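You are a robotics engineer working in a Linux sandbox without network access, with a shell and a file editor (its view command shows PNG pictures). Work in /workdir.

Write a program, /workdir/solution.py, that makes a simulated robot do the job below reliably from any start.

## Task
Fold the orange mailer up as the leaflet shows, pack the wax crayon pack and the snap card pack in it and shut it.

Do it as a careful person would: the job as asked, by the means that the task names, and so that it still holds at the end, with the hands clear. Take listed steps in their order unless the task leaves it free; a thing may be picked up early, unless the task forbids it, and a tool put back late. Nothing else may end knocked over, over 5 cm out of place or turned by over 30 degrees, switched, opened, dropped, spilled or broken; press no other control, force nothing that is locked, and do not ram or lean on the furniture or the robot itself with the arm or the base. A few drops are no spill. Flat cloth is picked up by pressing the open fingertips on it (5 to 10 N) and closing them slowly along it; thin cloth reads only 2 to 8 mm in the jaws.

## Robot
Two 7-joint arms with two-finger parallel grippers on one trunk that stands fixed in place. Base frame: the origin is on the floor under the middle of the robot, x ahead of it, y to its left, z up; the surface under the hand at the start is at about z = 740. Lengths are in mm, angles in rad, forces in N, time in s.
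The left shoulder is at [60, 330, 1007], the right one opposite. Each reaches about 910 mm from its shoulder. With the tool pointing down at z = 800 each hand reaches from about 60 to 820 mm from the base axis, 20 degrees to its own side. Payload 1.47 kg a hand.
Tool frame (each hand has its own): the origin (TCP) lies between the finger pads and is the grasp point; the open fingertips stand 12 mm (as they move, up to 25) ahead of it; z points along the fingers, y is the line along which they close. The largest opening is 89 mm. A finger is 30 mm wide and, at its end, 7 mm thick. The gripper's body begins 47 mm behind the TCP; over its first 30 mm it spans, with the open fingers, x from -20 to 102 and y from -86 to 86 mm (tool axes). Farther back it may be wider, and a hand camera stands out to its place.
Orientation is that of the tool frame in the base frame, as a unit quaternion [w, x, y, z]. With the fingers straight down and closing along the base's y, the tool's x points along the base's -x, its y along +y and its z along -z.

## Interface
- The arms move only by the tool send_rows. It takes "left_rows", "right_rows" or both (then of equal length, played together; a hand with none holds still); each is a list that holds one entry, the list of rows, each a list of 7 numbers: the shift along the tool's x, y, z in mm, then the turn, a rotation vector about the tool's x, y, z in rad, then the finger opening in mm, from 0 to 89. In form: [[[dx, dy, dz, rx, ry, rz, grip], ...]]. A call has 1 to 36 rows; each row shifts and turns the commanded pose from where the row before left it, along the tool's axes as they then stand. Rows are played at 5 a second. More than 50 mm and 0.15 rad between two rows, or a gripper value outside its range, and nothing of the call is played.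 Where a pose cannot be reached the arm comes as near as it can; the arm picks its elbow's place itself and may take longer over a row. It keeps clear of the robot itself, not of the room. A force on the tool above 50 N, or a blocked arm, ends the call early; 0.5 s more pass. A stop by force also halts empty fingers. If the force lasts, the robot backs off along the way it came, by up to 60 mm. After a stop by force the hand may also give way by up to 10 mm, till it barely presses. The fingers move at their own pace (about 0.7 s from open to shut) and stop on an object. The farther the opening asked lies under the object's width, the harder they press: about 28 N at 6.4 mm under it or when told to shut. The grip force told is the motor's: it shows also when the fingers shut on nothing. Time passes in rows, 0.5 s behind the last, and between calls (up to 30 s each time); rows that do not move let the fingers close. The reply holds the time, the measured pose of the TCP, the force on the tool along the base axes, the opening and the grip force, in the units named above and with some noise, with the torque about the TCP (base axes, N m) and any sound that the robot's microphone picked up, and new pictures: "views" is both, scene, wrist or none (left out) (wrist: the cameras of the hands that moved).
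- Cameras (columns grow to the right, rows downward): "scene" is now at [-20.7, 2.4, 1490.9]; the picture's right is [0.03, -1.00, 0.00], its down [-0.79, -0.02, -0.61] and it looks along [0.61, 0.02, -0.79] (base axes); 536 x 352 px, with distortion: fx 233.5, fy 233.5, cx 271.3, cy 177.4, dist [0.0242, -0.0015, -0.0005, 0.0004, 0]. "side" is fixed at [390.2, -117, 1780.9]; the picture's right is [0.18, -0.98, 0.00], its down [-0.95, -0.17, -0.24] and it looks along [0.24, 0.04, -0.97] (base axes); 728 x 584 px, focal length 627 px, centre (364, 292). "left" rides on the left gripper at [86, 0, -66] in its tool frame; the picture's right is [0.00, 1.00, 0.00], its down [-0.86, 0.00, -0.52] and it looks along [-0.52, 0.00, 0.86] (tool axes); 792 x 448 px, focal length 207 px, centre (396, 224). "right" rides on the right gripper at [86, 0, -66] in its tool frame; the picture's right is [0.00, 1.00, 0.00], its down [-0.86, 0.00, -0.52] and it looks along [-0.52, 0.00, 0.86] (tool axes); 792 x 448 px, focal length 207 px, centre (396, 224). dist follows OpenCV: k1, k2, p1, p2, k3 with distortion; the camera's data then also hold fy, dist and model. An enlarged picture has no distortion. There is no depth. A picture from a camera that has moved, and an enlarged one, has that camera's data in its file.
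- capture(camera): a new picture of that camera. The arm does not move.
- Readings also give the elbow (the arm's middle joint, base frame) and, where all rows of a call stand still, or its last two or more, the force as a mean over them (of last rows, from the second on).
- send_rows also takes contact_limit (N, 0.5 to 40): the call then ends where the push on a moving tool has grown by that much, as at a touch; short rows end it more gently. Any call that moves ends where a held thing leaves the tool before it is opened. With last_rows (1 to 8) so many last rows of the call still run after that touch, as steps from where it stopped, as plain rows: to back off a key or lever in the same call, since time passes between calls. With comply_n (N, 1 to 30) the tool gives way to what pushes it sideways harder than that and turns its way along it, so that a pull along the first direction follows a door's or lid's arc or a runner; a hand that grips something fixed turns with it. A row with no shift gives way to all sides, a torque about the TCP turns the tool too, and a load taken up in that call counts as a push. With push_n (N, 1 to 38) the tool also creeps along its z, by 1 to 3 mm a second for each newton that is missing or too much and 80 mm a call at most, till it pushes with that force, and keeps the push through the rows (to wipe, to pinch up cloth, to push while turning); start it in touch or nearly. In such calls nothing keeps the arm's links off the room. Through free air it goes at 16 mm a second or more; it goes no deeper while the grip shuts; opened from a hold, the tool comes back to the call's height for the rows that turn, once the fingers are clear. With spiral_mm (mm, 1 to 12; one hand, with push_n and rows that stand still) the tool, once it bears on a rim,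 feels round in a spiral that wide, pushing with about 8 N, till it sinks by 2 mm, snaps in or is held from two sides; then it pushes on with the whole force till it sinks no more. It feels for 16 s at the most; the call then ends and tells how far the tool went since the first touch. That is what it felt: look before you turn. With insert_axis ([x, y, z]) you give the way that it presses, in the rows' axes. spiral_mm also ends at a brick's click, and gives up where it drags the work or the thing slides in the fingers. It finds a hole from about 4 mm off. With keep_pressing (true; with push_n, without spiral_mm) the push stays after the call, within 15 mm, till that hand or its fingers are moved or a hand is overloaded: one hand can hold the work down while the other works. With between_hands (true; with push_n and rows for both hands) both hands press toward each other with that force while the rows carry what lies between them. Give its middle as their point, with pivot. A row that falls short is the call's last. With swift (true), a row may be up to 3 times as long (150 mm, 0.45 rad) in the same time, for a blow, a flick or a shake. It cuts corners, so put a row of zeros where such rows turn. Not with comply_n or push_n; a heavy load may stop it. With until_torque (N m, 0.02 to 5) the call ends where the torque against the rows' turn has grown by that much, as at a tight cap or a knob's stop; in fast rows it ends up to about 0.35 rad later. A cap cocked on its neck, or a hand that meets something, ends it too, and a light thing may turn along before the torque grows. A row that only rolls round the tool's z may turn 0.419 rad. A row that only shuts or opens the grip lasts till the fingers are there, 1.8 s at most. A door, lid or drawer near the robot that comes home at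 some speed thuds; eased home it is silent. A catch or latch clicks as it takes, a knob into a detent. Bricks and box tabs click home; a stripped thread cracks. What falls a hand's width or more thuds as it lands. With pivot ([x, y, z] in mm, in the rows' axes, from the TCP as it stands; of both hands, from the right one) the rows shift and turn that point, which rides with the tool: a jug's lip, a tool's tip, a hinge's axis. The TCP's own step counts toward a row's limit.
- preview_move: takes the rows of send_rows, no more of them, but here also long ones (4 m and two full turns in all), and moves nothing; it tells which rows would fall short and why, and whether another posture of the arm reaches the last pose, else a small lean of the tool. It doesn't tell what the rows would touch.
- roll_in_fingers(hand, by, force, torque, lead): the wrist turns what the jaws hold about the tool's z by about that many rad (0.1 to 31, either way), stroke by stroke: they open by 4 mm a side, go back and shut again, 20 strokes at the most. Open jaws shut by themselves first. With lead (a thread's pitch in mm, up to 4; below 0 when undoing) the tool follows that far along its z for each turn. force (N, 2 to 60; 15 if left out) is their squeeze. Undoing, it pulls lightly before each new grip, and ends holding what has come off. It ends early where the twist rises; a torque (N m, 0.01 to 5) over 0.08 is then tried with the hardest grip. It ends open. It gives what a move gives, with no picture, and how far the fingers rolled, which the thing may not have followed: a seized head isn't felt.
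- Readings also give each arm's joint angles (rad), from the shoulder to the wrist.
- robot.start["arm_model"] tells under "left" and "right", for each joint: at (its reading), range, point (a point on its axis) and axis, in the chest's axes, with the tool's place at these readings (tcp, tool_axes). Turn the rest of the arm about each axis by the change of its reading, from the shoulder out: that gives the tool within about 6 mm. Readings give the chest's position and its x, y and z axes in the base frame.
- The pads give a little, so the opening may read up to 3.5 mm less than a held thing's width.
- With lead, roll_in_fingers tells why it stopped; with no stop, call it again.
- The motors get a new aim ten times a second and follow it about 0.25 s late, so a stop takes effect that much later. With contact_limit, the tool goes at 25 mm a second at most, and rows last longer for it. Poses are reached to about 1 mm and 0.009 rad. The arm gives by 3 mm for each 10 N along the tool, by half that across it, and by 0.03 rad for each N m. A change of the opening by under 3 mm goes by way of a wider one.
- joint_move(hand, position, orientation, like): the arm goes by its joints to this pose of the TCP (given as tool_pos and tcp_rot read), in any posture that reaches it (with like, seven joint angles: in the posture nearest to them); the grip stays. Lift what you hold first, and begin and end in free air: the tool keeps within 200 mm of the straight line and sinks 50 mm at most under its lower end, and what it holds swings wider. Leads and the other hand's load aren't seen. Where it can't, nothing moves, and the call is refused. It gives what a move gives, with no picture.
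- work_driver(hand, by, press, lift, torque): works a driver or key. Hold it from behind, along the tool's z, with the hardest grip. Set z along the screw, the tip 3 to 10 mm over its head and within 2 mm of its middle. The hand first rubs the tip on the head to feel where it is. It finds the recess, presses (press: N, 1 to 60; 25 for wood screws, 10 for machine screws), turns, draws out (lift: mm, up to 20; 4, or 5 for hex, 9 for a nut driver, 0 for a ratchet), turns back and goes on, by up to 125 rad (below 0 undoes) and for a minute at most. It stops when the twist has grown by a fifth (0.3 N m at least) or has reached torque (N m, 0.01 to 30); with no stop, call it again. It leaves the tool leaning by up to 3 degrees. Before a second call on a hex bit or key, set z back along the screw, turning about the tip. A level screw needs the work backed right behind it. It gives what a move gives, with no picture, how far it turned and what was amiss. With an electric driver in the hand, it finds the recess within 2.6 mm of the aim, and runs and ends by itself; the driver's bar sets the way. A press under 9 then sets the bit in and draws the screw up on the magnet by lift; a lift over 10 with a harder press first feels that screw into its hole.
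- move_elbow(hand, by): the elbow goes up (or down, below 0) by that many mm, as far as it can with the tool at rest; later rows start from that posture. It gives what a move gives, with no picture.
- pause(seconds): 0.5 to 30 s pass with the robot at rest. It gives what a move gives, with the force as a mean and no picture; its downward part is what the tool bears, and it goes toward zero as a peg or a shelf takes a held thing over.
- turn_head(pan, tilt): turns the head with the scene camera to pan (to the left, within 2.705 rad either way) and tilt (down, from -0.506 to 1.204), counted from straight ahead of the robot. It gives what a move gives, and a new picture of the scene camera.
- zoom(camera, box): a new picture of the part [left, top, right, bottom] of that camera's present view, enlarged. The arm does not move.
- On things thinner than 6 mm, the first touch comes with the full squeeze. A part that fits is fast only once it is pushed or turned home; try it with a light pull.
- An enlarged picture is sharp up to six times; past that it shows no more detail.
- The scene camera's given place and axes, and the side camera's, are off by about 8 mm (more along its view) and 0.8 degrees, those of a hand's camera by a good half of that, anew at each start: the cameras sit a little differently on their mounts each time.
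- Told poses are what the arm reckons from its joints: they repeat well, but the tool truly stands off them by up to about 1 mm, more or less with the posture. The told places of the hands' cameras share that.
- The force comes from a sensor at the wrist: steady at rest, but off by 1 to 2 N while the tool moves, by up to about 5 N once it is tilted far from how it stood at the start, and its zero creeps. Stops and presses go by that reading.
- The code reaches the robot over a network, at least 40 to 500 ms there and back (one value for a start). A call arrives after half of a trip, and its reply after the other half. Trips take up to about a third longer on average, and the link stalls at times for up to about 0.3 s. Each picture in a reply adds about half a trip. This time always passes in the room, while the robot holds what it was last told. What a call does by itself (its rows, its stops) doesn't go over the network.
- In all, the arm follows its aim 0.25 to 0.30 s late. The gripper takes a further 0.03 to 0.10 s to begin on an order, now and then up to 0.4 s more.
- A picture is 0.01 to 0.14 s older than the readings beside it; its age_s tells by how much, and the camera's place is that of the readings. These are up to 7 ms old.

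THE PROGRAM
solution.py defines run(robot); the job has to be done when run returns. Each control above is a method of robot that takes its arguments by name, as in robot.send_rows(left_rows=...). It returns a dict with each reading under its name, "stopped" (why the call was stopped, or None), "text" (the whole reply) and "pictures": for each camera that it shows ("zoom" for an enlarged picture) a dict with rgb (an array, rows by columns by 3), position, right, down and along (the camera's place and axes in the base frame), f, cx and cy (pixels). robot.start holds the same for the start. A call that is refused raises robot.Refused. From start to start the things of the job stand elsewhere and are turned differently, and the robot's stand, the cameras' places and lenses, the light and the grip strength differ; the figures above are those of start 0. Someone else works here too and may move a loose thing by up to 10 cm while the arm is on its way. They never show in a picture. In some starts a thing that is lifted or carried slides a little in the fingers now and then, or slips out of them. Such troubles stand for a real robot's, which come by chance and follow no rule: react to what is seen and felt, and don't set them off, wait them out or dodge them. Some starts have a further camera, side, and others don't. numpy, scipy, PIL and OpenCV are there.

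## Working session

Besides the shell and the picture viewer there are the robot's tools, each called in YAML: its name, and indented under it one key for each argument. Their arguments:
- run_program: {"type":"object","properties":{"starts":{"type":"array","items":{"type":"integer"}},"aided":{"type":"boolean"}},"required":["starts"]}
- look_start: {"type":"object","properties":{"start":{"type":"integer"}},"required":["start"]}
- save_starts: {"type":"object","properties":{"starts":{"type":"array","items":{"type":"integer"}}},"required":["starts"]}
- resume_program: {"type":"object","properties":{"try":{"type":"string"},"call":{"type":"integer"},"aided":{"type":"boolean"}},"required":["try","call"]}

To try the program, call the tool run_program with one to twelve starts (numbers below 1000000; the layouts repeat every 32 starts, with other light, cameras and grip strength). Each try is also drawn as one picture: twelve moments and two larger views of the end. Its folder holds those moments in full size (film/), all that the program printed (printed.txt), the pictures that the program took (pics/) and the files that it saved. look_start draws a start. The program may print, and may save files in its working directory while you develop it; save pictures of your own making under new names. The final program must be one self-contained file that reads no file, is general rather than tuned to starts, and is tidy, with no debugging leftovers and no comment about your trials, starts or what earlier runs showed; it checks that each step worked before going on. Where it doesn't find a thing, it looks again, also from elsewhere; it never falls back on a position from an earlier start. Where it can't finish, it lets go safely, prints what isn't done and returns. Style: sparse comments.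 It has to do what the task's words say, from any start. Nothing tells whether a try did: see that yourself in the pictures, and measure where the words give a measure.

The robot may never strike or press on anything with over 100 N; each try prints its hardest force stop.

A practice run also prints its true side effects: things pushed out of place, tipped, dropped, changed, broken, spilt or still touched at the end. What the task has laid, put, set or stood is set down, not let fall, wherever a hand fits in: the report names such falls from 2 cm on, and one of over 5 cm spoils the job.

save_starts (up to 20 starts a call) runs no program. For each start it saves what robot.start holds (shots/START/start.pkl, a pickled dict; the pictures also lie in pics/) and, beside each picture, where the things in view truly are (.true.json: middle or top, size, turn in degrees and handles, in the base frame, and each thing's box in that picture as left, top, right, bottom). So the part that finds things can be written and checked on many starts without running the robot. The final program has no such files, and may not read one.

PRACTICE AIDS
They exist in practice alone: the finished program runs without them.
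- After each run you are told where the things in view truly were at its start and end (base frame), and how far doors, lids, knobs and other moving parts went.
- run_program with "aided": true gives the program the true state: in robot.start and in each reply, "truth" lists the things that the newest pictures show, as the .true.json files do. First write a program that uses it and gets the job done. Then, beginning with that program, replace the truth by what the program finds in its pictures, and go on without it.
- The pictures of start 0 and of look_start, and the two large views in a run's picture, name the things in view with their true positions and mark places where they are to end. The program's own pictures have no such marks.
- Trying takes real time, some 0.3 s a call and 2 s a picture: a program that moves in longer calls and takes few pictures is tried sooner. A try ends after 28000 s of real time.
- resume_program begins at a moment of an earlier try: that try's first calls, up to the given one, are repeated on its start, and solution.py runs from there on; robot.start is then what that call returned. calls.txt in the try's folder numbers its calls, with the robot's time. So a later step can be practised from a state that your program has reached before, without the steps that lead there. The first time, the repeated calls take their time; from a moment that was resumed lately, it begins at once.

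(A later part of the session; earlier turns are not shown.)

run_program:
  starts: [13,17,18,19,22,23,26,27,28,29,30,31]
  aided: true

```text
start 13: the program ran to its end; ended at 648 s after 333 calls; force stops 0; side effects: none; picture: runs/053_start13/film.png
truly, at the start (base frame, mm): orange mailer middle [566.0, 193.0, 741.0], turned -76.0 degrees; wax crayon pack middle [578.0, 510.0, 749.0], turned 35.0 degrees; orange mailer inside top [570.0, 194.0, 743.0], turned -76.0 degrees; snap card pack middle [551.0, -202.0, 749.0], turned -117.0 degrees; orange mailer left inner wall middle [518.0, 382.0, 741.0], turned to 0.0 degrees (shut 90.0, open 0.0); orange mailer left wall top middle [526.0, 348.0, 741.0], turned to 0.0 degrees (shut 90.0, open 0.0); orange mailer left outer wall middle [535.0, 315.0, 741.0], turned to -0.0 degrees (shut 90.0, open 0.0); orange mailer left front ear middle [454.0, 284.0, 741.0], turned to -0.0 degrees (shut 90.0, open 0.0); orange mailer right front ear middle [510.0, 61.0, 741.0], turned to -0.0 degrees (shut 90.0, open 0.0); orange mailer left back ear middle [622.0, 326.0, 741.0], turned to 0.0 degrees (shut 90.0, open 0.0); orange mailer right wall top middle [605.0, 39.0, 741.0], turned to 0.0 degrees (shut 90.0, open 0.0); orange mailer right inner wall middle [613.0, 5.0, 741.0], turned to 0.0 degrees (shut 90.0, open 0.0); orange mailer right outer wall middle [596.0, 72.0, 741.0], turned to -0.0 degrees (shut 90.0, open 0.0); orange mailer front wall middle [481.0, 172.0, 741.0], turned to 0.0 degrees (shut 90.0, open 0.0); orange mailer left lid wing middle [709.0, 338.0, 741.0], turned to 0.0 degrees (shut 90.0, open 0.0); orange mailer right back ear middle [678.0, 103.0, 741.0], turned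 to 0.0 degrees (shut 90.0, open 0.0)
truly, at the end (base frame, mm): orange mailer middle [483.0, 0.0, 741.0], turned -88.0 degrees; wax crayon pack middle [476.0, 1.0, 771.0], turned -88.0 degrees; snap card pack middle [481.0, -1.0, 752.0], turned -178.0 degrees; orange mailer left wall top middle [479.0, 90.0, 804.0], turned to 90.6 degrees (shut 90.0, open 0.0); orange mailer right wall top middle [486.0, -90.0, 805.0], turned to 88.4 degrees (shut 90.0, open 0.0); orange mailer left outer wall middle [479.0, 94.0, 773.0], turned to 89.6 degrees (shut 90.0, open 0.0); orange mailer right outer wall middle [486.0, -93.0, 773.0], turned to 89.6 degrees (shut 90.0, open 0.0); orange mailer left back ear middle [510.0, 91.0, 771.0], turned to 89.5 degrees (shut 90.0, open 0.0); orange mailer left lid wing middle [480.0, 83.0, 779.0], turned to 89.0 degrees (shut 90.0, open 0.0); orange mailer right lid wing middle [486.0, -82.0, 779.0], turned to 89.0 degrees (shut 90.0, open 0.0); orange mailer right back ear middle [517.0, -89.0, 771.0], turned to 89.5 degrees (shut 90.0, open 0.0); orange mailer left inner wall middle [479.0, 87.0, 773.0], turned to 88.8 degrees (shut 90.0, open 0.0); orange mailer right inner wall middle [486.0, -86.0, 774.0], turned to 91.0 degrees (shut 90.0, open 0.0); orange mailer right front ear middle [454.0, -91.0, 772.0], turned to 89.5 degrees (shut 90.0, open 0.0); orange mailer left front ear middle [447.0, 89.0, 772.0], turned to 89.5 degrees (shut 90.0, open 0.0); orange mailer lid middle [483.0, 0.0, 802.0], turned to 91.2 degrees (shut 90.0, open 0.0)
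truly, parts that move: orange mailer left inner wall turns from 90 (shut) to 0 (open) degrees: 0 at the start, 0 to 108.9 on the way, 88.8 at the end; orange mailer left wall top turns from 90 (shut) to 0 (open) degrees: 0 at the start, 0 to 99.2 on the way, 90.6 at the end; orange mailer left outer wall turns from 90 (shut) to 0 (open) degrees: -0 at the start, -0.4 to 90.4 on the way, 89.6 at the end; orange mailer left front ear turns from 90 (shut) to 0 (open) degrees: -0 at the start, -44.9 to 160.4 on the way, 89.5 at the end; orange mailer right front ear turns from 90 (shut) to 0 (open) degrees: -0 at the start, -44.9 to 157.9 on the way, 89.5 at the end; orange mailer left back ear turns from 90 (shut) to 0 (open) degrees: 0 at the start, -74.3 to 153.5 on the way, 89.5 at the end; orange mailer right wall top turns from 90 (shut) to 0 (open) degrees: 0 at the start, 0 to 99.3 on the way, 88.4 at the end; orange mailer right inner wall turns from 90 (shut) to 0 (open) degrees: 0 at the start, 0 to 108.5 on the way, 91 at the end
The mailer is folded, packed and shut.

start 17: the program ran to its end; ended at 634 s after 335 calls; force stops 0; side effects: none; picture: runs/053_start17/film.png
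truly, at the start (base frame, mm): orange mailer middle [564.0, 18.0, 741.0], turned -108.0 degrees; wax crayon pack middle [660.0, 356.0, 749.0], turned 48.0 degrees; orange mailer inside top [568.0, 17.0, 743.0], turned -108.0 degrees; snap card pack middle [650.0, -252.0, 749.0], turned -176.0 degrees; orange mailer left front ear middle [518.0, 155.0, 741.0], turned to -0.0 degrees (shut 90.0, open 0.0); orange mailer right inner wall middle [503.0, -166.0, 741.0], turned to 0.0 degrees (shut 90.0, open 0.0); orange mailer right wall top middle [514.0, -133.0, 741.0], turned to 0.0 degrees (shut 90.0, open 0.0); orange mailer front wall middle [481.0, 46.0, 741.0], turned to 0.0 degrees (shut 90.0, open 0.0); orange mailer right front ear middle [446.0, -63.0, 741.0], turned to -0.0 degrees (shut 90.0, open 0.0); orange mailer right outer wall middle [525.0, -100.0, 741.0], turned to -0.0 degrees (shut 90.0, open 0.0); orange mailer left outer wall middle [604.0, 137.0, 741.0], turned to -0.0 degrees (shut 90.0, open 0.0); orange mailer left wall top middle [615.0, 170.0, 741.0], turned to 0.0 degrees (shut 90.0, open 0.0); orange mailer left inner wall middle [625.0, 202.0, 741.0], turned to 0.0 degrees (shut 90.0, open 0.0); orange mailer right back ear middle [610.0, -118.0, 741.0], turned to 0.0 degrees (shut 90.0, open 0.0); orange mailer left back ear middle [683.0, 100.0, 741.0], turned to 0.0 degrees (shut 90.0, open 0.0); orange mailer right lid wing middle [697.0, -137.0, 741.0], turned to 0.0 degrees (shut 90.0, open 0.0)
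truly, at the end (base frame, mm): orange mailer middle [485.0, 3.0, 741.0], turned -89.0 degrees; wax crayon pack middle [483.0, 4.0, 771.0], turned -89.0 degrees; orange mailer inside top [489.0, 3.0, 743.0], turned -89.0 degrees; snap card pack middle [485.0, 1.0, 752.0], turned -179.0 degrees; orange mailer left wall top middle [483.0, 93.0, 804.0], turned to 92.7 degrees (shut 90.0, open 0.0); orange mailer right wall top middle [487.0, -88.0, 805.0], turned to 88.8 degrees (shut 90.0, open 0.0); orange mailer left outer wall middle [483.0, 96.0, 773.0], turned to 89.6 degrees (shut 90.0, open 0.0); orange mailer left back ear middle [514.0, 93.0, 771.0], turned to 89.5 degrees (shut 90.0, open 0.0); orange mailer right outer wall middle [487.0, -91.0, 773.0], turned to 89.6 degrees (shut 90.0, open 0.0); orange mailer left lid wing middle [484.0, 85.0, 779.0], turned to 89.0 degrees (shut 90.0, open 0.0); orange mailer left inner wall middle [483.0, 89.0, 773.0], turned to 86.7 degrees (shut 90.0, open 0.0); orange mailer right back ear middle [518.0, -87.0, 771.0], turned to 89.5 degrees (shut 90.0, open 0.0); orange mailer right lid wing middle [488.0, -80.0, 779.0], turned to 89.0 degrees (shut 90.0, open 0.0); orange mailer right inner wall middle [487.0, -84.0, 774.0], turned to 90.5 degrees (shut 90.0, open 0.0); orange mailer left front ear middle [451.0, 92.0, 772.0], turned to 89.5 degrees (shut 90.0, open 0.0); orange mailer right front ear middle [455.0, -88.0, 772.0], turned to 89.5 degrees (shut 90.0, open 0.0)
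truly, parts that move: orange mailer left front ear turns from 90 (shut) to 0 (open) degrees: -0 at the start, -50 to 159.1 on the way, 89.5 at the end; orange mailer right inner wall turns from 90 (shut) to 0 (open) degrees: 0 at the start, 0 to 108.6 on the way, 90.5 at the end; orange mailer right wall top turns from 90 (shut) to 0 (open) degrees: 0 at the start, 0 to 99.2 on the way, 88.8 at the end; orange mailer front wall turns from 90 (shut) to 0 (open) degrees: 0 at the start, 0 to 152.5 on the way, 89.5 at the end; orange mailer right front ear turns from 90 (shut) to 0 (open) degrees: -0 at the start, -50 to 156.9 on the way, 89.5 at the end; orange mailer right outer wall turns from 90 (shut) to 0 (open) degrees: -0 at the start, -0.6 to 90.4 on the way, 89.6 at the end; orange mailer left outer wall turns from 90 (shut) to 0 (open) degrees: -0 at the start, -0 to 90.4 on the way, 89.6 at the end; orange mailer left wall top turns from 90 (shut) to 0 (open) degrees: 0 at the start, 0 to 99.4 on the way, 92.7 at the end
The mailer is folded, packed and shut.

start 18: the program ran to its end; ended at 491 s after 285 calls; force stops 3, the hardest at 50 N; side effects: none; picture: runs/053_start18/film.png
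truly, at the start (base frame, mm): orange mailer middle [539.0, 10.0, 741.0], turned -146.0 degrees; wax crayon pack middle [543.0, 315.0, 749.0], turned -140.0 degrees; orange mailer inside top [541.0, 6.0, 743.0], turned -146.0 degrees; snap card pack middle [558.0, -324.0, 749.0], turned -45.0 degrees; orange mailer left front ear middle [587.0, 145.0, 741.0], turned to -0.0 degrees (shut 90.0, open 0.0); orange mailer left inner wall middle [701.0, 117.0, 741.0], turned to 0.0 degrees (shut 90.0, open 0.0); orange mailer left wall top middle [672.0, 98.0, 741.0], turned to 0.0 degrees (shut 90.0, open 0.0); orange mailer left outer wall middle [643.0, 79.0, 741.0], turned to -0.0 degrees (shut 90.0, open 0.0); orange mailer front wall middle [491.0, 83.0, 741.0], turned to 0.0 degrees (shut 90.0, open 0.0); orange mailer right back ear middle [491.0, -126.0, 741.0], turned to 0.0 degrees (shut 90.0, open 0.0); orange mailer right inner wall middle [377.0, -98.0, 741.0], turned to 0.0 degrees (shut 90.0, open 0.0); orange mailer right wall top middle [406.0, -79.0, 741.0], turned to 0.0 degrees (shut 90.0, open 0.0); orange mailer right lid wing middle [548.0, -194.0, 741.0], turned to 0.0 degrees (shut 90.0, open 0.0); orange mailer right outer wall middle [435.0, -59.0, 741.0], turned to -0.0 degrees (shut 90.0, open 0.0); orange mailer left back ear middle [683.0, 1.0, 741.0], turned to 0.0 degrees (shut 90.0, open 0.0); orange mailer back wall middle [588.0, -64.0, 741.0], turned to -0.0 degrees (shut 90.0, open 0.0)
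truly, at the end (base frame, mm): orange mailer middle [318.0, 8.0, 741.0], turned -89.0 degrees; wax crayon pack middle [593.0, 410.0, 749.0], turned 180.0 degrees; orange mailer inside top [322.0, 8.0, 743.0], turned -89.0 degrees; snap card pack middle [591.0, -410.0, 749.0], turned 0.0 degrees; orange mailer left lid wing middle [410.0, 114.0, 844.0], turned to 0.7 degrees (shut 90.0, open 0.0); orange mailer right lid wing middle [413.0, -96.0, 844.0], turned to 0.9 degrees (shut 90.0, open 0.0); orange mailer right inner wall middle [320.0, -187.0, 743.0], turned to -0.0 degrees (shut 90.0, open 0.0); orange mailer left wall top middle [316.0, 98.0, 805.0], turned to 88.4 degrees (shut 90.0, open 0.0); orange mailer left back ear middle [347.0, 98.0, 771.0], turned to 89.5 degrees (shut 90.0, open 0.0); orange mailer right wall top middle [320.0, -152.0, 742.0], turned to 0.1 degrees (shut 90.0, open 0.0); orange mailer tuck flap middle [470.0, 10.0, 902.0], turned to -0.1 degrees (shut 90.0, open 0.0); orange mailer left outer wall middle [316.0, 101.0, 773.0], turned to 89.6 degrees (shut 90.0, open 0.0); orange mailer right back ear middle [350.0, -83.0, 771.0], turned to 87.4 degrees (shut 90.0, open 0.0); orange mailer left inner wall middle [317.0, 94.0, 774.0], turned to 90.9 degrees (shut 90.0, open 0.0); orange mailer right outer wall middle [319.0, -117.0, 742.0], turned to 0.6 degrees (shut 90.0, open 0.0); orange mailer lid middle [412.0, 9.0, 843.0], turned to -45.9 degrees (shut 90.0, open 0.0)
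truly, parts that move: orange mailer left front ear turns from 90 (shut) to 0 (open) degrees: -0 at the start, -46.7 to 160 on the way, 89.5 at the end; orange mailer left inner wall turns from 90 (shut) to 0 (open) degrees: 0 at the start, 0 to 108.5 on the way, 90.9 at the end; orange mailer left wall top turns from 90 (shut) to 0 (open) degrees: 0 at the start, 0 to 99.1 on the way, 88.4 at the end; orange mailer left outer wall turns from 90 (shut) to 0 (open) degrees: -0 at the start, -0 to 90.3 on the way, 89.6 at the end; orange mailer front wall turns from 90 (shut) to 0 (open) degrees: 0 at the start, 0 to 151.5 on the way, 87 at the end; orange mailer right back ear turns from 90 (shut) to 0 (open) degrees: 0 at the start, -73.8 to 154.6 on the way, 87.4 at the end; orange mailer right inner wall turns from 90 (shut) to 0 (open) degrees: 0 at the start, -0.1 to 0 on the way, -0 at the end; orange mailer right wall top turns from 90 (shut) to 0 (open) degrees: 0 at the start, 0 to 0.1 on the way, 0.1 at the end
roll in the side walls: stopped in row 4 (right hand): the force on the tool passed its limit at 50 N (the readings are from after the stop); the commanded pose is now the measured one
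roll in the side walls: stopped in row 2 (right hand): the force on the tool passed its limit at 50 N (the readings are from after the stop); the commanded pose is now the measured one
roll in the side walls: stopped in row 2 (right hand): the force on the tool passed its limit at 50 N (the readings are from after the stop); the commanded pose is now the measured one
Stopped: failed to roll in the side walls. Not done: roll in the side walls, pack both packs, shut the lid.

start 19: the program ran to its end; ended at 589 s after 363 calls; force stops 0; side effects: none; picture: runs/053_start19/film.png
truly, at the start (base frame, mm): orange mailer middle [571.0, 39.0, 741.0], turned 149.0 degrees; wax crayon pack middle [514.0, 393.0, 749.0], turned -109.0 degrees; orange mailer inside top [569.0, 35.0, 743.0], turned 149.0 degrees; snap card pack middle [596.0, -315.0, 749.0], turned -110.0 degrees; orange mailer left lid wing middle [572.0, -165.0, 741.0], turned to 0.0 degrees (shut 90.0, open 0.0); orange mailer tuck flap middle [440.0, -182.0, 741.0], turned to -0.0 degrees (shut 90.0, open 0.0); orange mailer left back ear middle [626.0, -94.0, 741.0], turned to 0.0 degrees (shut 90.0, open 0.0); orange mailer right inner wall middle [404.0, 138.0, 741.0], turned to 0.0 degrees (shut 90.0, open 0.0); orange mailer right wall top middle [434.0, 120.0, 741.0], turned to 0.0 degrees (shut 90.0, open 0.0); orange mailer lid middle [482.0, -111.0, 741.0], turned to -0.0 degrees (shut 90.0, open 0.0); orange mailer right front ear middle [517.0, 172.0, 741.0], turned to -0.0 degrees (shut 90.0, open 0.0); orange mailer right outer wall middle [464.0, 103.0, 741.0], turned to -0.0 degrees (shut 90.0, open 0.0); orange mailer back wall middle [526.0, -37.0,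 741.0], turned to -0.0 degrees (shut 90.0, open 0.0); orange mailer right back ear middle [428.0, 23.0, 741.0], turned to 0.0 degrees (shut 90.0, open 0.0); orange mailer left wall top middle [709.0, -43.0, 741.0], turned to 0.0 degrees (shut 90.0, open 0.0); orange mailer left inner wall middle [738.0, -60.0, 741.0], turned to 0.0 degrees (shut 90.0, open 0.0)
truly, at the end (base frame, mm): orange mailer middle [483.0, 0.0, 741.0], turned -89.0 degrees; wax crayon pack middle [478.0, 2.0, 771.0], turned 92.0 degrees; orange mailer inside top [487.0, 0.0, 743.0], turned -89.0 degrees; snap card pack middle [481.0, 0.0, 752.0], turned -178.0 degrees; orange mailer right wall top middle [485.0, -90.0, 804.0], turned to 92.4 degrees (shut 90.0, open 0.0); orange mailer left wall top middle [481.0, 90.0, 805.0], turned to 90.1 degrees (shut 90.0, open 0.0); orange mailer right outer wall middle [485.0, -94.0, 773.0], turned to 89.6 degrees (shut 90.0, open 0.0); orange mailer left outer wall middle [481.0, 93.0, 773.0], turned to 89.6 degrees (shut 90.0, open 0.0); orange mailer left back ear middle [512.0, 91.0, 771.0], turned to 89.5 degrees (shut 90.0, open 0.0); orange mailer right back ear middle [516.0, -90.0, 771.0], turned to 89.5 degrees (shut 90.0, open 0.0); orange mailer right lid wing middle [486.0, -83.0, 779.0], turned to 89.0 degrees (shut 90.0, open 0.0); orange mailer left lid wing middle [482.0, 82.0, 779.0], turned to 89.0 degrees (shut 90.0, open 0.0); orange mailer right inner wall middle [485.0, -87.0, 773.0], turned to 87.0 degrees (shut 90.0, open 0.0); orange mailer left inner wall middle [481.0, 86.0, 774.0], turned to 89.3 degrees (shut 90.0, open 0.0); orange mailer right front ear middle [453.0, -91.0, 772.0], turned to 89.5 degrees (shut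 90.0, open 0.0); orange mailer left front ear middle [449.0, 89.0, 772.0], turned to 89.5 degrees (shut 90.0, open 0.0)
truly, parts that move: orange mailer left lid wing turns from 90 (shut) to 0 (open) degrees: 0 at the start, -0.4 to 93 on the way, 89 at the end; orange mailer tuck flap turns from 90 (shut) to 0 (open) degrees: -0 at the start, -0 to 123 on the way, 87.8 at the end; orange mailer left back ear turns from 90 (shut) to 0 (open) degrees: 0 at the start, -72.7 to 153.2 on the way, 89.5 at the end; orange mailer right inner wall turns from 90 (shut) to 0 (open) degrees: 0 at the start, 0 to 109.8 on the way, 87 at the end; orange mailer right wall top turns from 90 (shut) to 0 (open) degrees: 0 at the start, 0 to 99.4 on the way, 92.4 at the end; orange mailer lid turns from 90 (shut) to 0 (open) degrees: -0 at the start, -93.8 to 91.8 on the way, 91.8 at the end; orange mailer right front ear turns from 90 (shut) to 0 (open) degrees: -0 at the start, -42.2 to 157.7 on the way, 89.5 at the end; orange mailer right outer wall turns from 90 (shut) to 0 (open) degrees: -0 at the start, -0.9 to 90.4 on the way, 89.6 at the end
pack the wax crayon pack: the wax crayon pack isn't in the fingers
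The mailer is folded, packed and shut.

start 22: the program ran to its end; ended at 652 s after 332 calls; force stops 0; side effects: none; picture: runs/053_start22/film.png
truly, at the start (base frame, mm): orange mailer middle [596.0, 59.0, 741.0], turned 51.0 degrees; wax crayon pack middle [625.0, 409.0, 749.0], turned 67.0 degrees; orange mailer inside top [593.0, 61.0, 743.0], turned 51.0 degrees; snap card pack middle [450.0, -220.0, 749.0], turned -165.0 degrees; orange mailer left inner wall middle [474.0, -92.0, 741.0], turned to 0.0 degrees (shut 90.0, open 0.0); orange mailer left wall top middle [495.0, -65.0, 741.0], turned to 0.0 degrees (shut 90.0, open 0.0); orange mailer left outer wall middle [517.0, -38.0, 741.0], turned to -0.0 degrees (shut 90.0, open 0.0); orange mailer left front ear middle [591.0, -85.0, 741.0], turned to -0.0 degrees (shut 90.0, open 0.0); orange mailer left back ear middle [456.0, 24.0, 741.0], turned to 0.0 degrees (shut 90.0, open 0.0); orange mailer tuck flap middle [397.0, 221.0, 741.0], turned to -0.0 degrees (shut 90.0, open 0.0); orange mailer lid middle [461.0, 169.0, 741.0], turned to -0.0 degrees (shut 90.0, open 0.0); orange mailer right lid wing middle [527.0, 251.0, 741.0], turned to 0.0 degrees (shut 90.0, open 0.0); orange mailer left lid wing middle [394.0, 87.0, 741.0], turned to 0.0 degrees (shut 90.0, open 0.0); orange mailer back wall middle [528.0, 114.0, 741.0], turned to -0.0 degrees (shut 90.0, open 0.0); orange mailer right back ear middle [602.0, 202.0, 741.0], turned to 0.0 degrees (shut 90.0, open 0.0); orange mailer front wall middle [664.0, 3.0, 741.0], turned to 0.0 degrees (shut 90.0, open 0.0)
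truly, at the end (base frame, mm): orange mailer middle [482.0, 1.0, 741.0], turned -89.0 degrees; wax crayon pack middle [480.0, 0.0, 771.0], turned -89.0 degrees; orange mailer inside top [486.0, 1.0, 743.0], turned -89.0 degrees; snap card pack middle [482.0, 1.0, 752.0], turned -179.0 degrees; orange mailer left wall top middle [480.0, 91.0, 804.0], turned to 92.0 degrees (shut 90.0, open 0.0); orange mailer right wall top middle [485.0, -89.0, 804.0], turned to 91.4 degrees (shut 90.0, open 0.0); orange mailer left outer wall middle [480.0, 95.0, 773.0], turned to 89.6 degrees (shut 90.0, open 0.0); orange mailer left back ear middle [511.0, 92.0, 771.0], turned to 89.5 degrees (shut 90.0, open 0.0); orange mailer right outer wall middle [485.0, -92.0, 773.0], turned to 89.6 degrees (shut 90.0, open 0.0); orange mailer left lid wing middle [482.0, 84.0, 779.0], turned to 89.0 degrees (shut 90.0, open 0.0); orange mailer left inner wall middle [480.0, 87.0, 773.0], turned to 87.4 degrees (shut 90.0, open 0.0); orange mailer right lid wing middle [486.0, -81.0, 779.0], turned to 89.0 degrees (shut 90.0, open 0.0); orange mailer right inner wall middle [485.0, -85.0, 773.0], turned to 88.0 degrees (shut 90.0, open 0.0); orange mailer left front ear middle [449.0, 90.0, 772.0], turned to 89.5 degrees (shut 90.0, open 0.0); orange mailer right front ear middle [453.0, -90.0, 772.0], turned to 89.5 degrees (shut 90.0, open 0.0); orange mailer lid middle [484.0, 1.0, 802.0], turned to 91.9 degrees (shut 90.0, open 0.0)
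truly, parts that move: orange mailer left inner wall turns from 90 (shut) to 0 (open) degrees: 0 at the start, 0 to 108.3 on the way, 87.4 at the end; orange mailer left wall top turns from 90 (shut) to 0 (open) degrees: 0 at the start, 0 to 99.1 on the way, 92 at the end; orange mailer left outer wall turns from 90 (shut) to 0 (open) degrees: -0 at the start, -0.7 to 90.4 on the way, 89.6 at the end; orange mailer left front ear turns from 90 (shut) to 0 (open) degrees: -0 at the start, -47 to 161.6 on the way, 89.5 at the end; orange mailer left back ear turns from 90 (shut) to 0 (open) degrees: 0 at the start, -72.7 to 152.1 on the way, 89.5 at the end; orange mailer tuck flap turns from 90 (shut) to 0 (open) degrees: -0 at the start, -0 to 123.6 on the way, 87.6 at the end; orange mailer lid turns from 90 (shut) to 0 (open) degrees: -0 at the start, -94.8 to 91.9 on the way, 91.9 at the end; orange mailer right lid wing turns from 90 (shut) to 0 (open) degrees: 0 at the start, -0.1 to 93.3 on the way, 89 at the end
The mailer is folded, packed and shut.

start 23: the program ran to its end; ended at 580 s after 373 calls; force stops 0; side effects: none; picture: runs/053_start23/film.png
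truly, at the start (base frame, mm): orange mailer middle [548.0, 83.0, 741.0], turned -137.0 degrees; wax crayon pack middle [446.0, 361.0, 749.0], turned 122.0 degrees; orange mailer inside top [550.0, 80.0, 743.0], turned -137.0 degrees; snap card pack middle [439.0, -223.0, 749.0], turned 87.0 degrees; orange mailer right inner wall middle [407.0, -51.0, 741.0], turned to 0.0 degrees (shut 90.0, open 0.0); orange mailer right wall top middle [432.0, -27.0, 741.0], turned to 0.0 degrees (shut 90.0, open 0.0); orange mailer right back ear middle [524.0, -59.0, 741.0], turned to 0.0 degrees (shut 90.0, open 0.0); orange mailer right outer wall middle [457.0, -3.0, 741.0], turned to -0.0 degrees (shut 90.0, open 0.0); orange mailer left front ear middle [572.0, 225.0, 741.0], turned to -0.0 degrees (shut 90.0, open 0.0); orange mailer front wall middle [487.0, 146.0, 741.0], turned to 0.0 degrees (shut 90.0, open 0.0); orange mailer right lid wing middle [592.0, -117.0, 741.0], turned to 0.0 degrees (shut 90.0, open 0.0); orange mailer right front ear middle [405.0, 67.0, 741.0], turned to -0.0 degrees (shut 90.0, open 0.0); orange mailer back wall middle [608.0, 19.0, 741.0], turned to -0.0 degrees (shut 90.0, open 0.0); orange mailer left outer wall middle [638.0, 169.0, 741.0], turned to -0.0 degrees (shut 90.0, open 0.0); orange mailer lid middle [668.0, -44.0, 741.0], turned to -0.0 degrees (shut 90.0, open 0.0); orange mailer left wall top middle [664.0, 193.0, 741.0], turned to 0.0 degrees (shut 90.0, open 0.0)
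truly, at the end (base frame, mm): orange mailer middle [484.0, 0.0, 741.0], turned -89.0 degrees; wax crayon pack middle [484.0, 2.0, 771.0], turned 91.0 degrees; orange mailer inside top [488.0, 1.0, 743.0], turned -89.0 degrees; orange mailer left wall top middle [482.0, 91.0, 804.0], turned to 90.8 degrees (shut 90.0, open 0.0); orange mailer right wall top middle [486.0, -90.0, 805.0], turned to 90.1 degrees (shut 90.0, open 0.0); orange mailer left outer wall middle [482.0, 94.0, 773.0], turned to 89.6 degrees (shut 90.0, open 0.0); orange mailer right outer wall middle [487.0, -93.0, 773.0], turned to 89.6 degrees (shut 90.0, open 0.0); orange mailer left back ear middle [514.0, 91.0, 771.0], turned to 89.5 degrees (shut 90.0, open 0.0); orange mailer left lid wing middle [484.0, 83.0, 779.0], turned to 89.0 degrees (shut 90.0, open 0.0); orange mailer right back ear middle [518.0, -89.0, 771.0], turned to 89.5 degrees (shut 90.0, open 0.0); orange mailer right lid wing middle [488.0, -82.0, 779.0], turned to 89.0 degrees (shut 90.0, open 0.0); orange mailer left inner wall middle [483.0, 87.0, 773.0], turned to 88.6 degrees (shut 90.0, open 0.0); orange mailer right inner wall middle [486.0, -86.0, 774.0], turned to 89.2 degrees (shut 90.0, open 0.0); orange mailer right front ear middle [455.0, -90.0, 772.0], turned to 89.5 degrees (shut 90.0, open 0.0); orange mailer left front ear middle [451.0, 90.0, 772.0], turned to 89.5 degrees (shut 90.0, open 0.0); orange mailer lid middle [485.0, 1.0, 802.0], turned to 91.8 degrees (shut 90.0, open 0.0)
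truly, parts that move: orange mailer right inner wall turns from 90 (shut) to 0 (open) degrees: 0 at the start, 0 to 109.5 on the way, 89.2 at the end; orange mailer right wall top turns from 90 (shut) to 0 (open) degrees: 0 at the start, 0 to 99.2 on the way, 90.1 at the end; orange mailer right back ear turns from 90 (shut) to 0 (open) degrees: 0 at the start, -72.1 to 156.5 on the way, 89.5 at the end; orange mailer right outer wall turns from 90 (shut) to 0 (open) degrees: -0 at the start, -0.3 to 90.4 on the way, 89.6 at the end; orange mailer left front ear turns from 90 (shut) to 0 (open) degrees: -0 at the start, -50.3 to 157.7 on the way, 89.5 at the end; orange mailer front wall turns from 90 (shut) to 0 (open) degrees: 0 at the start, 0 to 152.5 on the way, 89.6 at the end; orange mailer right lid wing turns from 90 (shut) to 0 (open) degrees: 0 at the start, -0.2 to 94 on the way, 89 at the end; orange mailer right front ear turns from 90 (shut) to 0 (open) degrees: -0 at the start, -50.3 to 156.4 on the way, 89.5 at the end
pack the wax crayon pack: the wax crayon pack isn't in the fingers
The mailer is folded, packed and shut.

start 26: the program ran to its end; ended at 628 s after 332 calls; force stops 0; side effects: none; picture: runs/053_start26/film.png
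truly, at the start (base frame, mm): orange mailer middle [491.0, 80.0, 741.0], turned -58.0 degrees; wax crayon pack middle [495.0, 385.0, 749.0], turned -74.0 degrees; orange mailer inside top [494.0, 82.0, 743.0], turned -58.0 degrees; snap card pack middle [568.0, -270.0, 749.0], turned 39.0 degrees; orange mailer right front ear middle [479.0, -63.0, 741.0], turned to -0.0 degrees (shut 90.0, open 0.0); orange mailer right outer wall middle [557.0, -26.0, 741.0], turned to -0.0 degrees (shut 90.0, open 0.0); orange mailer right wall top middle [576.0, -55.0, 741.0], turned to 0.0 degrees (shut 90.0, open 0.0); orange mailer front wall middle [417.0, 34.0, 741.0], turned to 0.0 degrees (shut 90.0, open 0.0); orange mailer right inner wall middle [594.0, -84.0, 741.0], turned to 0.0 degrees (shut 90.0, open 0.0); orange mailer left wall top middle [406.0, 216.0, 741.0], turned to 0.0 degrees (shut 90.0, open 0.0); orange mailer left outer wall middle [425.0, 186.0, 741.0], turned to -0.0 degrees (shut 90.0, open 0.0); orange mailer left inner wall middle [388.0, 245.0, 741.0], turned to 0.0 degrees (shut 90.0, open 0.0); orange mailer left back ear middle [503.0, 224.0, 741.0], turned to 0.0 degrees (shut 90.0, open 0.0); orange mailer right back ear middle [625.0, 29.0, 741.0], turned to 0.0 degrees (shut 90.0, open 0.0); orange mailer left front ear middle [357.0, 132.0, 741.0], turned to -0.0 degrees (shut 90.0, open 0.0); orange mailer back wall middle [566.0, 127.0, 741.0], turned to -0.0 degrees (shut 90.0, open 0.0)
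truly, at the end (base frame, mm): orange mailer middle [487.0, 2.0, 741.0], turned -88.0 degrees; wax crayon pack middle [484.0, 4.0, 771.0], turned -88.0 degrees; snap card pack middle [485.0, 1.0, 752.0], turned 1.0 degrees; orange mailer left wall top middle [484.0, 92.0, 804.0], turned to 92.4 degrees (shut 90.0, open 0.0); orange mailer right wall top middle [489.0, -88.0, 804.0], turned to 91.9 degrees (shut 90.0, open 0.0); orange mailer left outer wall middle [484.0, 96.0, 773.0], turned to 89.6 degrees (shut 90.0, open 0.0); orange mailer left back ear middle [514.0, 93.0, 771.0], turned to 89.5 degrees (shut 90.0, open 0.0); orange mailer right outer wall middle [490.0, -91.0, 773.0], turned to 89.6 degrees (shut 90.0, open 0.0); orange mailer left lid wing middle [485.0, 85.0, 780.0], turned to 89.0 degrees (shut 90.0, open 0.0); orange mailer left inner wall middle [484.0, 89.0, 773.0], turned to 87.0 degrees (shut 90.0, open 0.0); orange mailer right lid wing middle [490.0, -80.0, 780.0], turned to 89.0 degrees (shut 90.0, open 0.0); orange mailer right inner wall middle [489.0, -84.0, 773.0], turned to 87.4 degrees (shut 90.0, open 0.0); orange mailer left front ear middle [452.0, 91.0, 772.0], turned to 89.5 degrees (shut 90.0, open 0.0); orange mailer lid middle [487.0, 2.0, 803.0], turned to 90.5 degrees (shut 90.0, open 0.0); orange mailer back wall middle [542.0, 4.0, 773.0], turned to 91.2 degrees (shut 90.0, open 0.0); orange mailer tuck flap middle [433.0, 0.0, 773.0], turned to 89.1 degrees (shut 90.0, open 0.0)
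truly, parts that move: orange mailer right front ear turns from 90 (shut) to 0 (open) degrees: -0 at the start, -50.4 to 157.1 on the way, 89.5 at the end; orange mailer right outer wall turns from 90 (shut) to 0 (open) degrees: -0 at the start, -0 to 90.4 on the way, 89.6 at the end; orange mailer right wall top turns from 90 (shut) to 0 (open) degrees: 0 at the start, 0 to 99.2 on the way, 91.9 at the end; orange mailer front wall turns from 90 (shut) to 0 (open) degrees: 0 at the start, 0 to 152.6 on the way, 89.1 at the end; orange mailer right inner wall turns from 90 (shut) to 0 (open) degrees: 0 at the start, 0 to 109 on the way, 87.4 at the end; orange mailer left wall top turns from 90 (shut) to 0 (open) degrees: 0 at the start, 0 to 99.3 on the way, 92.4 at the end; orange mailer left outer wall turns from 90 (shut) to 0 (open) degrees: -0 at the start, -1.1 to 90.4 on the way, 89.6 at the end; orange mailer left inner wall turns from 90 (shut) to 0 (open) degrees: 0 at the start, 0 to 109 on the way, 87 at the end
The mailer is folded, packed and shut.

start 27: the program ran to its end; ended at 554 s after 334 calls; force stops 0; side effects: none; picture: runs/053_start27/film.png
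truly, at the start (base frame, mm): orange mailer middle [555.0, 50.0, 741.0], turned -58.0 degrees; wax crayon pack middle [566.0, 298.0, 749.0], turned -73.0 degrees; orange mailer inside top [559.0, 53.0, 743.0], turned -58.0 degrees; snap card pack middle [678.0, -399.0, 749.0], turned -20.0 degrees; orange mailer left inner wall middle [454.0, 216.0, 741.0], turned to 0.0 degrees (shut 90.0, open 0.0); orange mailer left wall top middle [472.0, 186.0, 741.0], turned to 0.0 degrees (shut 90.0, open 0.0); orange mailer left outer wall middle [490.0, 157.0, 741.0], turned to -0.0 degrees (shut 90.0, open 0.0); orange mailer left back ear middle [569.0, 194.0, 741.0], turned to 0.0 degrees (shut 90.0, open 0.0); orange mailer left front ear middle [421.0, 103.0, 741.0], turned to -0.0 degrees (shut 90.0, open 0.0); orange mailer left lid wing middle [649.0, 232.0, 741.0], turned to 0.0 degrees (shut 90.0, open 0.0); orange mailer back wall middle [631.0, 97.0, 741.0], turned to -0.0 degrees (shut 90.0, open 0.0); orange mailer front wall middle [481.0, 4.0, 741.0], turned to 0.0 degrees (shut 90.0, open 0.0); orange mailer lid middle [704.0, 142.0, 741.0], turned to -0.0 degrees (shut 90.0, open 0.0); orange mailer tuck flap middle [774.0, 185.0, 741.0], turned to -0.0 degrees (shut 90.0, open 0.0); orange mailer right back ear middle [690.0, -2.0, 741.0], turned to 0.0 degrees (shut 90.0, open 0.0); orange mailer right outer wall middle [621.0, -56.0, 741.0], turned to -0.0 degrees (shut 90.0, open 0.0)
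truly, at the end (base frame, mm): orange mailer middle [484.0, 0.0, 741.0], turned -89.0 degrees; wax crayon pack middle [479.0, -1.0, 771.0], turned -88.0 degrees; orange mailer inside top [488.0, 0.0, 743.0], turned -89.0 degrees; snap card pack middle [480.0, -2.0, 752.0], turned 1.0 degrees; orange mailer left wall top middle [482.0, 90.0, 805.0], turned to 89.9 degrees (shut 90.0, open 0.0); orange mailer right wall top middle [486.0, -90.0, 805.0], turned to 89.5 degrees (shut 90.0, open 0.0); orange mailer left outer wall middle [482.0, 93.0, 773.0], turned to 89.6 degrees (shut 90.0, open 0.0); orange mailer right outer wall middle [486.0, -94.0, 773.0], turned to 89.6 degrees (shut 90.0, open 0.0); orange mailer left back ear middle [513.0, 91.0, 771.0], turned to 89.5 degrees (shut 90.0, open 0.0); orange mailer left lid wing middle [483.0, 82.0, 779.0], turned to 89.0 degrees (shut 90.0, open 0.0); orange mailer right back ear middle [517.0, -89.0, 771.0], turned to 89.5 degrees (shut 90.0, open 0.0); orange mailer right lid wing middle [487.0, -82.0, 779.0], turned to 89.0 degrees (shut 90.0, open 0.0); orange mailer left inner wall middle [482.0, 86.0, 774.0], turned to 89.5 degrees (shut 90.0, open 0.0); orange mailer right inner wall middle [486.0, -86.0, 774.0], turned to 89.8 degrees (shut 90.0, open 0.0); orange mailer right front ear middle [454.0, -91.0, 772.0], turned to 89.5 degrees (shut 90.0, open 0.0); orange mailer left front ear middle [450.0, 89.0, 772.0], turned to 89.5 degrees (shut 90.0, open 0.0)
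truly, parts that move: orange mailer left inner wall turns from 90 (shut) to 0 (open) degrees: 0 at the start, 0 to 108.5 on the way, 89.5 at the end; orange mailer left wall top turns from 90 (shut) to 0 (open) degrees: 0 at the start, 0 to 99.2 on the way, 89.9 at the end; orange mailer left outer wall turns from 90 (shut) to 0 (open) degrees: -0 at the start, -0.3 to 90.4 on the way, 89.6 at the end; orange mailer left back ear turns from 90 (shut) to 0 (open) degrees: 0 at the start, -73.6 to 153.9 on the way, 89.5 at the end; orange mailer left front ear turns from 90 (shut) to 0 (open) degrees: -0 at the start, -49.3 to 159.2 on the way, 89.5 at the end; orange mailer left lid wing turns from 90 (shut) to 0 (open) degrees: 0 at the start, -0.2 to 92.7 on the way, 89 at the end; orange mailer back wall turns from 90 (shut) to 0 (open) degrees: -0 at the start, -0 to 159.6 on the way, 91.1 at the end; orange mailer front wall turns from 90 (shut) to 0 (open) degrees: 0 at the start, 0 to 152.4 on the way, 89.3 at the end
The mailer is folded, packed and shut.

start 28: the program ran to its end; ended at 588 s after 347 calls; force stops 0; side effects: none; picture: runs/053_start28/film.png
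truly, at the start (base frame, mm): orange mailer middle [453.0, -1.0, 741.0], turned -122.0 degrees; wax crayon pack middle [401.0, 269.0, 749.0], turned 178.0 degrees; orange mailer inside top [456.0, -3.0, 743.0], turned -122.0 degrees; snap card pack middle [641.0, -267.0, 749.0], turned 90.0 degrees; orange mailer left front ear middle [441.0, 142.0, 741.0], turned to -0.0 degrees (shut 90.0, open 0.0); orange mailer left inner wall middle [557.0, 163.0, 741.0], turned to 0.0 degrees (shut 90.0, open 0.0); orange mailer left wall top middle [539.0, 134.0, 741.0], turned to 0.0 degrees (shut 90.0, open 0.0); orange mailer left outer wall middle [520.0, 104.0, 741.0], turned to -0.0 degrees (shut 90.0, open 0.0); orange mailer right inner wall middle [349.0, -165.0, 741.0], turned to 0.0 degrees (shut 90.0, open 0.0); orange mailer right back ear middle [465.0, -145.0, 741.0], turned to 0.0 degrees (shut 90.0, open 0.0); orange mailer right wall top middle [367.0, -136.0, 741.0], turned to 0.0 degrees (shut 90.0, open 0.0); orange mailer right outer wall middle [386.0, -107.0, 741.0], turned to -0.0 degrees (shut 90.0, open 0.0); orange mailer right lid wing middle [544.0, -184.0, 741.0], turned to 0.0 degrees (shut 90.0, open 0.0); orange mailer front wall middle [379.0, 46.0, 741.0], turned to 0.0 degrees (shut 90.0, open 0.0); orange mailer left back ear middle [588.0, 50.0, 741.0], turned to 0.0 degrees (shut 90.0, open 0.0); orange mailer right front ear middle [318.0, -52.0, 741.0], turned to -0.0 degrees (shut 90.0, open 0.0)
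truly, at the end (base frame, mm): orange mailer middle [483.0, 2.0, 741.0], turned -89.0 degrees; wax crayon pack middle [478.0, 3.0, 771.0], turned 91.0 degrees; orange mailer inside top [487.0, 2.0, 743.0], turned -89.0 degrees; snap card pack middle [481.0, 0.0, 752.0], turned 1.0 degrees; orange mailer left wall top middle [480.0, 92.0, 804.0], turned to 92.7 degrees (shut 90.0, open 0.0); orange mailer right wall top middle [485.0, -89.0, 804.0], turned to 91.1 degrees (shut 90.0, open 0.0); orange mailer left outer wall middle [480.0, 95.0, 773.0], turned to 89.6 degrees (shut 90.0, open 0.0); orange mailer left back ear middle [512.0, 92.0, 771.0], turned to 89.5 degrees (shut 90.0, open 0.0); orange mailer left lid wing middle [482.0, 84.0, 779.0], turned to 89.0 degrees (shut 90.0, open 0.0); orange mailer right outer wall middle [485.0, -92.0, 773.0], turned to 89.6 degrees (shut 90.0, open 0.0); orange mailer left inner wall middle [481.0, 88.0, 773.0], turned to 86.6 degrees (shut 90.0, open 0.0); orange mailer right back ear middle [516.0, -88.0, 771.0], turned to 89.5 degrees (shut 90.0, open 0.0); orange mailer right lid wing middle [486.0, -81.0, 779.0], turned to 89.0 degrees (shut 90.0, open 0.0); orange mailer right inner wall middle [485.0, -85.0, 773.0], turned to 88.3 degrees (shut 90.0, open 0.0); orange mailer left front ear middle [449.0, 91.0, 772.0], turned to 89.5 degrees (shut 90.0, open 0.0); orange mailer right front ear middle [453.0, -89.0, 772.0], turned to 89.5 degrees (shut 90.0, open 0.0)
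truly, parts that move: orange mailer left front ear turns from 90 (shut) to 0 (open) degrees: -0 at the start, -49.9 to 162.1 on the way, 89.5 at the end; orange mailer left inner wall turns from 90 (shut) to 0 (open) degrees: 0 at the start, 0 to 109.5 on the way, 86.6 at the end; orange mailer left wall top turns from 90 (shut) to 0 (open) degrees: 0 at the start, 0 to 99.3 on the way, 92.7 at the end; orange mailer left outer wall turns from 90 (shut) to 0 (open) degrees: -0 at the start, -0 to 90.4 on the way, 89.6 at the end; orange mailer right inner wall turns from 90 (shut) to 0 (open) degrees: 0 at the start, 0 to 108.2 on the way, 88.3 at the end; orange mailer right back ear turns from 90 (shut) to 0 (open) degrees: 0 at the start, -74.2 to 153.6 on the way, 89.5 at the end; orange mailer right wall top turns from 90 (shut) to 0 (open) degrees: 0 at the start, 0 to 99.4 on the way, 91.1 at the end; orange mailer right outer wall turns from 90 (shut) to 0 (open) degrees: -0 at the start, -0.4 to 90.4 on the way, 89.6 at the end
The mailer is folded, packed and shut.

start 29: the program ran to its end; ended at 263 s after 150 calls; force stops 1, the hardest at 50 N; side effects: none; picture: runs/053_start29/film.png
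truly, at the start (base frame, mm): orange mailer middle [601.0, 84.0, 741.0], turned 116.0 degrees; wax crayon pack middle [588.0, 368.0, 749.0], turned 12.0 degrees; orange mailer inside top [597.0, 83.0, 743.0], turned 116.0 degrees; snap card pack middle [537.0, -213.0, 749.0], turned 2.0 degrees; orange mailer right inner wall middle [516.0, 259.0, 741.0], turned to 0.0 degrees (shut 90.0, open 0.0); orange mailer right wall top middle [531.0, 228.0, 741.0], turned to 0.0 degrees (shut 90.0, open 0.0); orange mailer right outer wall middle [546.0, 197.0, 741.0], turned to -0.0 degrees (shut 90.0, open 0.0); orange mailer right back ear middle [473.0, 150.0, 741.0], turned to 0.0 degrees (shut 90.0, open 0.0); orange mailer left lid wing middle [490.0, -87.0, 741.0], turned to 0.0 degrees (shut 90.0, open 0.0); orange mailer right front ear middle [628.0, 226.0, 741.0], turned to -0.0 degrees (shut 90.0, open 0.0); orange mailer tuck flap middle [370.0, -28.0, 741.0], turned to -0.0 degrees (shut 90.0, open 0.0); orange mailer right lid wing middle [398.0, 102.0, 741.0], turned to 0.0 degrees (shut 90.0, open 0.0); orange mailer lid middle [444.0, 8.0, 741.0], turned to -0.0 degrees (shut 90.0, open 0.0); orange mailer left back ear middle [573.0, -57.0, 741.0], turned to 0.0 degrees (shut 90.0, open 0.0); orange mailer back wall middle [522.0, 46.0, 741.0], turned to -0.0 degrees (shut 90.0, open 0.0); orange mailer front wall middle [680.0, 123.0, 741.0], turned to 0.0 degrees (shut 90.0, open 0.0)
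truly, at the end (base frame, mm): orange mailer middle [404.0, 0.0, 742.0], turned 176.0 degrees; wax crayon pack middle [588.0, 368.0, 749.0], turned 12.0 degrees; orange mailer inside top [404.0, -4.0, 743.0], turned 176.0 degrees; snap card pack middle [590.0, -409.0, 749.0], turned 0.0 degrees; orange mailer tuck flap middle [388.0, -223.0, 848.0], turned to 1.0 degrees (shut 90.0, open 0.0); orange mailer lid middle [393.0, -159.0, 797.0], turned to 18.2 degrees (shut 90.0, open 0.0); orange mailer left lid wing middle [497.0, -167.0, 797.0], turned to 0.1 degrees (shut 90.0, open 0.0); orange mailer right lid wing middle [290.0, -146.0, 805.0], turned to 25.0 degrees (shut 90.0, open 0.0); orange mailer back wall middle [398.0, -86.0, 752.0], turned to 19.8 degrees (shut 90.0, open 0.0); orange mailer front wall middle [408.0, 56.0, 773.0], turned to 90.0 degrees (shut 90.0, open 0.0); orange mailer left back ear middle [513.0, -93.0, 752.0], turned to 0.1 degrees (shut 90.0, open 0.0); orange mailer left front ear middle [521.0, 58.0, 772.0], turned to -23.0 degrees (shut 90.0, open 0.0); orange mailer right front ear middle [296.0, 74.0, 772.0], turned to -23.0 degrees (shut 90.0, open 0.0); orange mailer right back ear middle [283.0, -76.0, 752.0], turned to 0.2 degrees (shut 90.0, open 0.0); orange mailer left outer wall middle [529.0, -9.0, 742.0], turned to 0.1 degrees (shut 90.0, open 0.0); orange mailer left wall top middle [563.0, -12.0, 742.0], turned to -0.1 degrees (shut 90.0, open 0.0)
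truly, parts that move: orange mailer right inner wall turns from 90 (shut) to 0 (open) degrees: 0 at the start, -0.1 to 0 on the way, -0.1 at the end; orange mailer right wall top turns from 90 (shut) to 0 (open) degrees: 0 at the start, 0 to 0.1 on the way, -0 at the end; orange mailer right outer wall turns from 90 (shut) to 0 (open) degrees: -0 at the start, -0.3 to 0.4 on the way, 0 at the end; orange mailer right back ear turns from 90 (shut) to 0 (open) degrees: 0 at the start, 0 to 0.2 on the way, 0.2 at the end; orange mailer left lid wing turns from 90 (shut) to 0 (open) degrees: 0 at the start, 0 to 0.1 on the way, 0.1 at the end; orange mailer right front ear turns from 90 (shut) to 0 (open) degrees: -0 at the start, -44.6 to 1.4 on the way, -23 at the end; orange mailer tuck flap turns from 90 (shut) to 0 (open) degrees: -0 at the start, -0 to 1 on the way, 1 at the end; orange mailer right lid wing turns from 90 (shut) to 0 (open) degrees: 0 at the start, 0 to 25 on the way, 25 at the end
fold up the back wall: stopped in row 6 (left hand): the force on the tool passed its limit at 50 N (the readings are from after the stop); the commanded pose is now the measured one
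fold up the back wall: the mailer has been moved
fold up the back wall: the mailer has been moved
Stopped: failed to fold up the back wall. Not done: fold up the walls, fold in the ears, roll in the side walls, pack both packs, shut the lid.

start 30: the program ran to its end; ended at 625 s after 347 calls; force stops 0; side effects: none; picture: runs/053_start30/film.png
truly, at the start (base frame, mm): orange mailer middle [510.0, -43.0, 741.0], turned -72.0 degrees; wax crayon pack middle [491.0, 311.0, 749.0], turned -16.0 degrees; orange mailer inside top [514.0, -42.0, 743.0], turned -72.0 degrees; snap card pack middle [477.0, -407.0, 749.0], turned 92.0 degrees; orange mailer right front ear middle [463.0, -179.0, 741.0], turned to -0.0 degrees (shut 90.0, open 0.0); orange mailer left front ear middle [392.0, 40.0, 741.0], turned to -0.0 degrees (shut 90.0, open 0.0); orange mailer left wall top middle [461.0, 109.0, 741.0], turned to 0.0 degrees (shut 90.0, open 0.0); orange mailer left inner wall middle [451.0, 141.0, 741.0], turned to 0.0 degrees (shut 90.0, open 0.0); orange mailer front wall middle [427.0, -70.0, 741.0], turned to 0.0 degrees (shut 90.0, open 0.0); orange mailer left outer wall middle [472.0, 76.0, 741.0], turned to -0.0 degrees (shut 90.0, open 0.0); orange mailer right outer wall middle [548.0, -163.0, 741.0], turned to -0.0 degrees (shut 90.0, open 0.0); orange mailer right wall top middle [559.0, -196.0, 741.0], turned to 0.0 degrees (shut 90.0, open 0.0); orange mailer right inner wall middle [569.0, -228.0, 741.0], turned to 0.0 degrees (shut 90.0, open 0.0); orange mailer left back ear middle [558.0, 92.0, 741.0], turned to 0.0 degrees (shut 90.0, open 0.0); orange mailer right back ear middle [628.0, -127.0, 741.0], turned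 to 0.0 degrees (shut 90.0, open 0.0); orange mailer back wall middle [594.0, -17.0, 741.0], turned to -0.0 degrees (shut 90.0, open 0.0)
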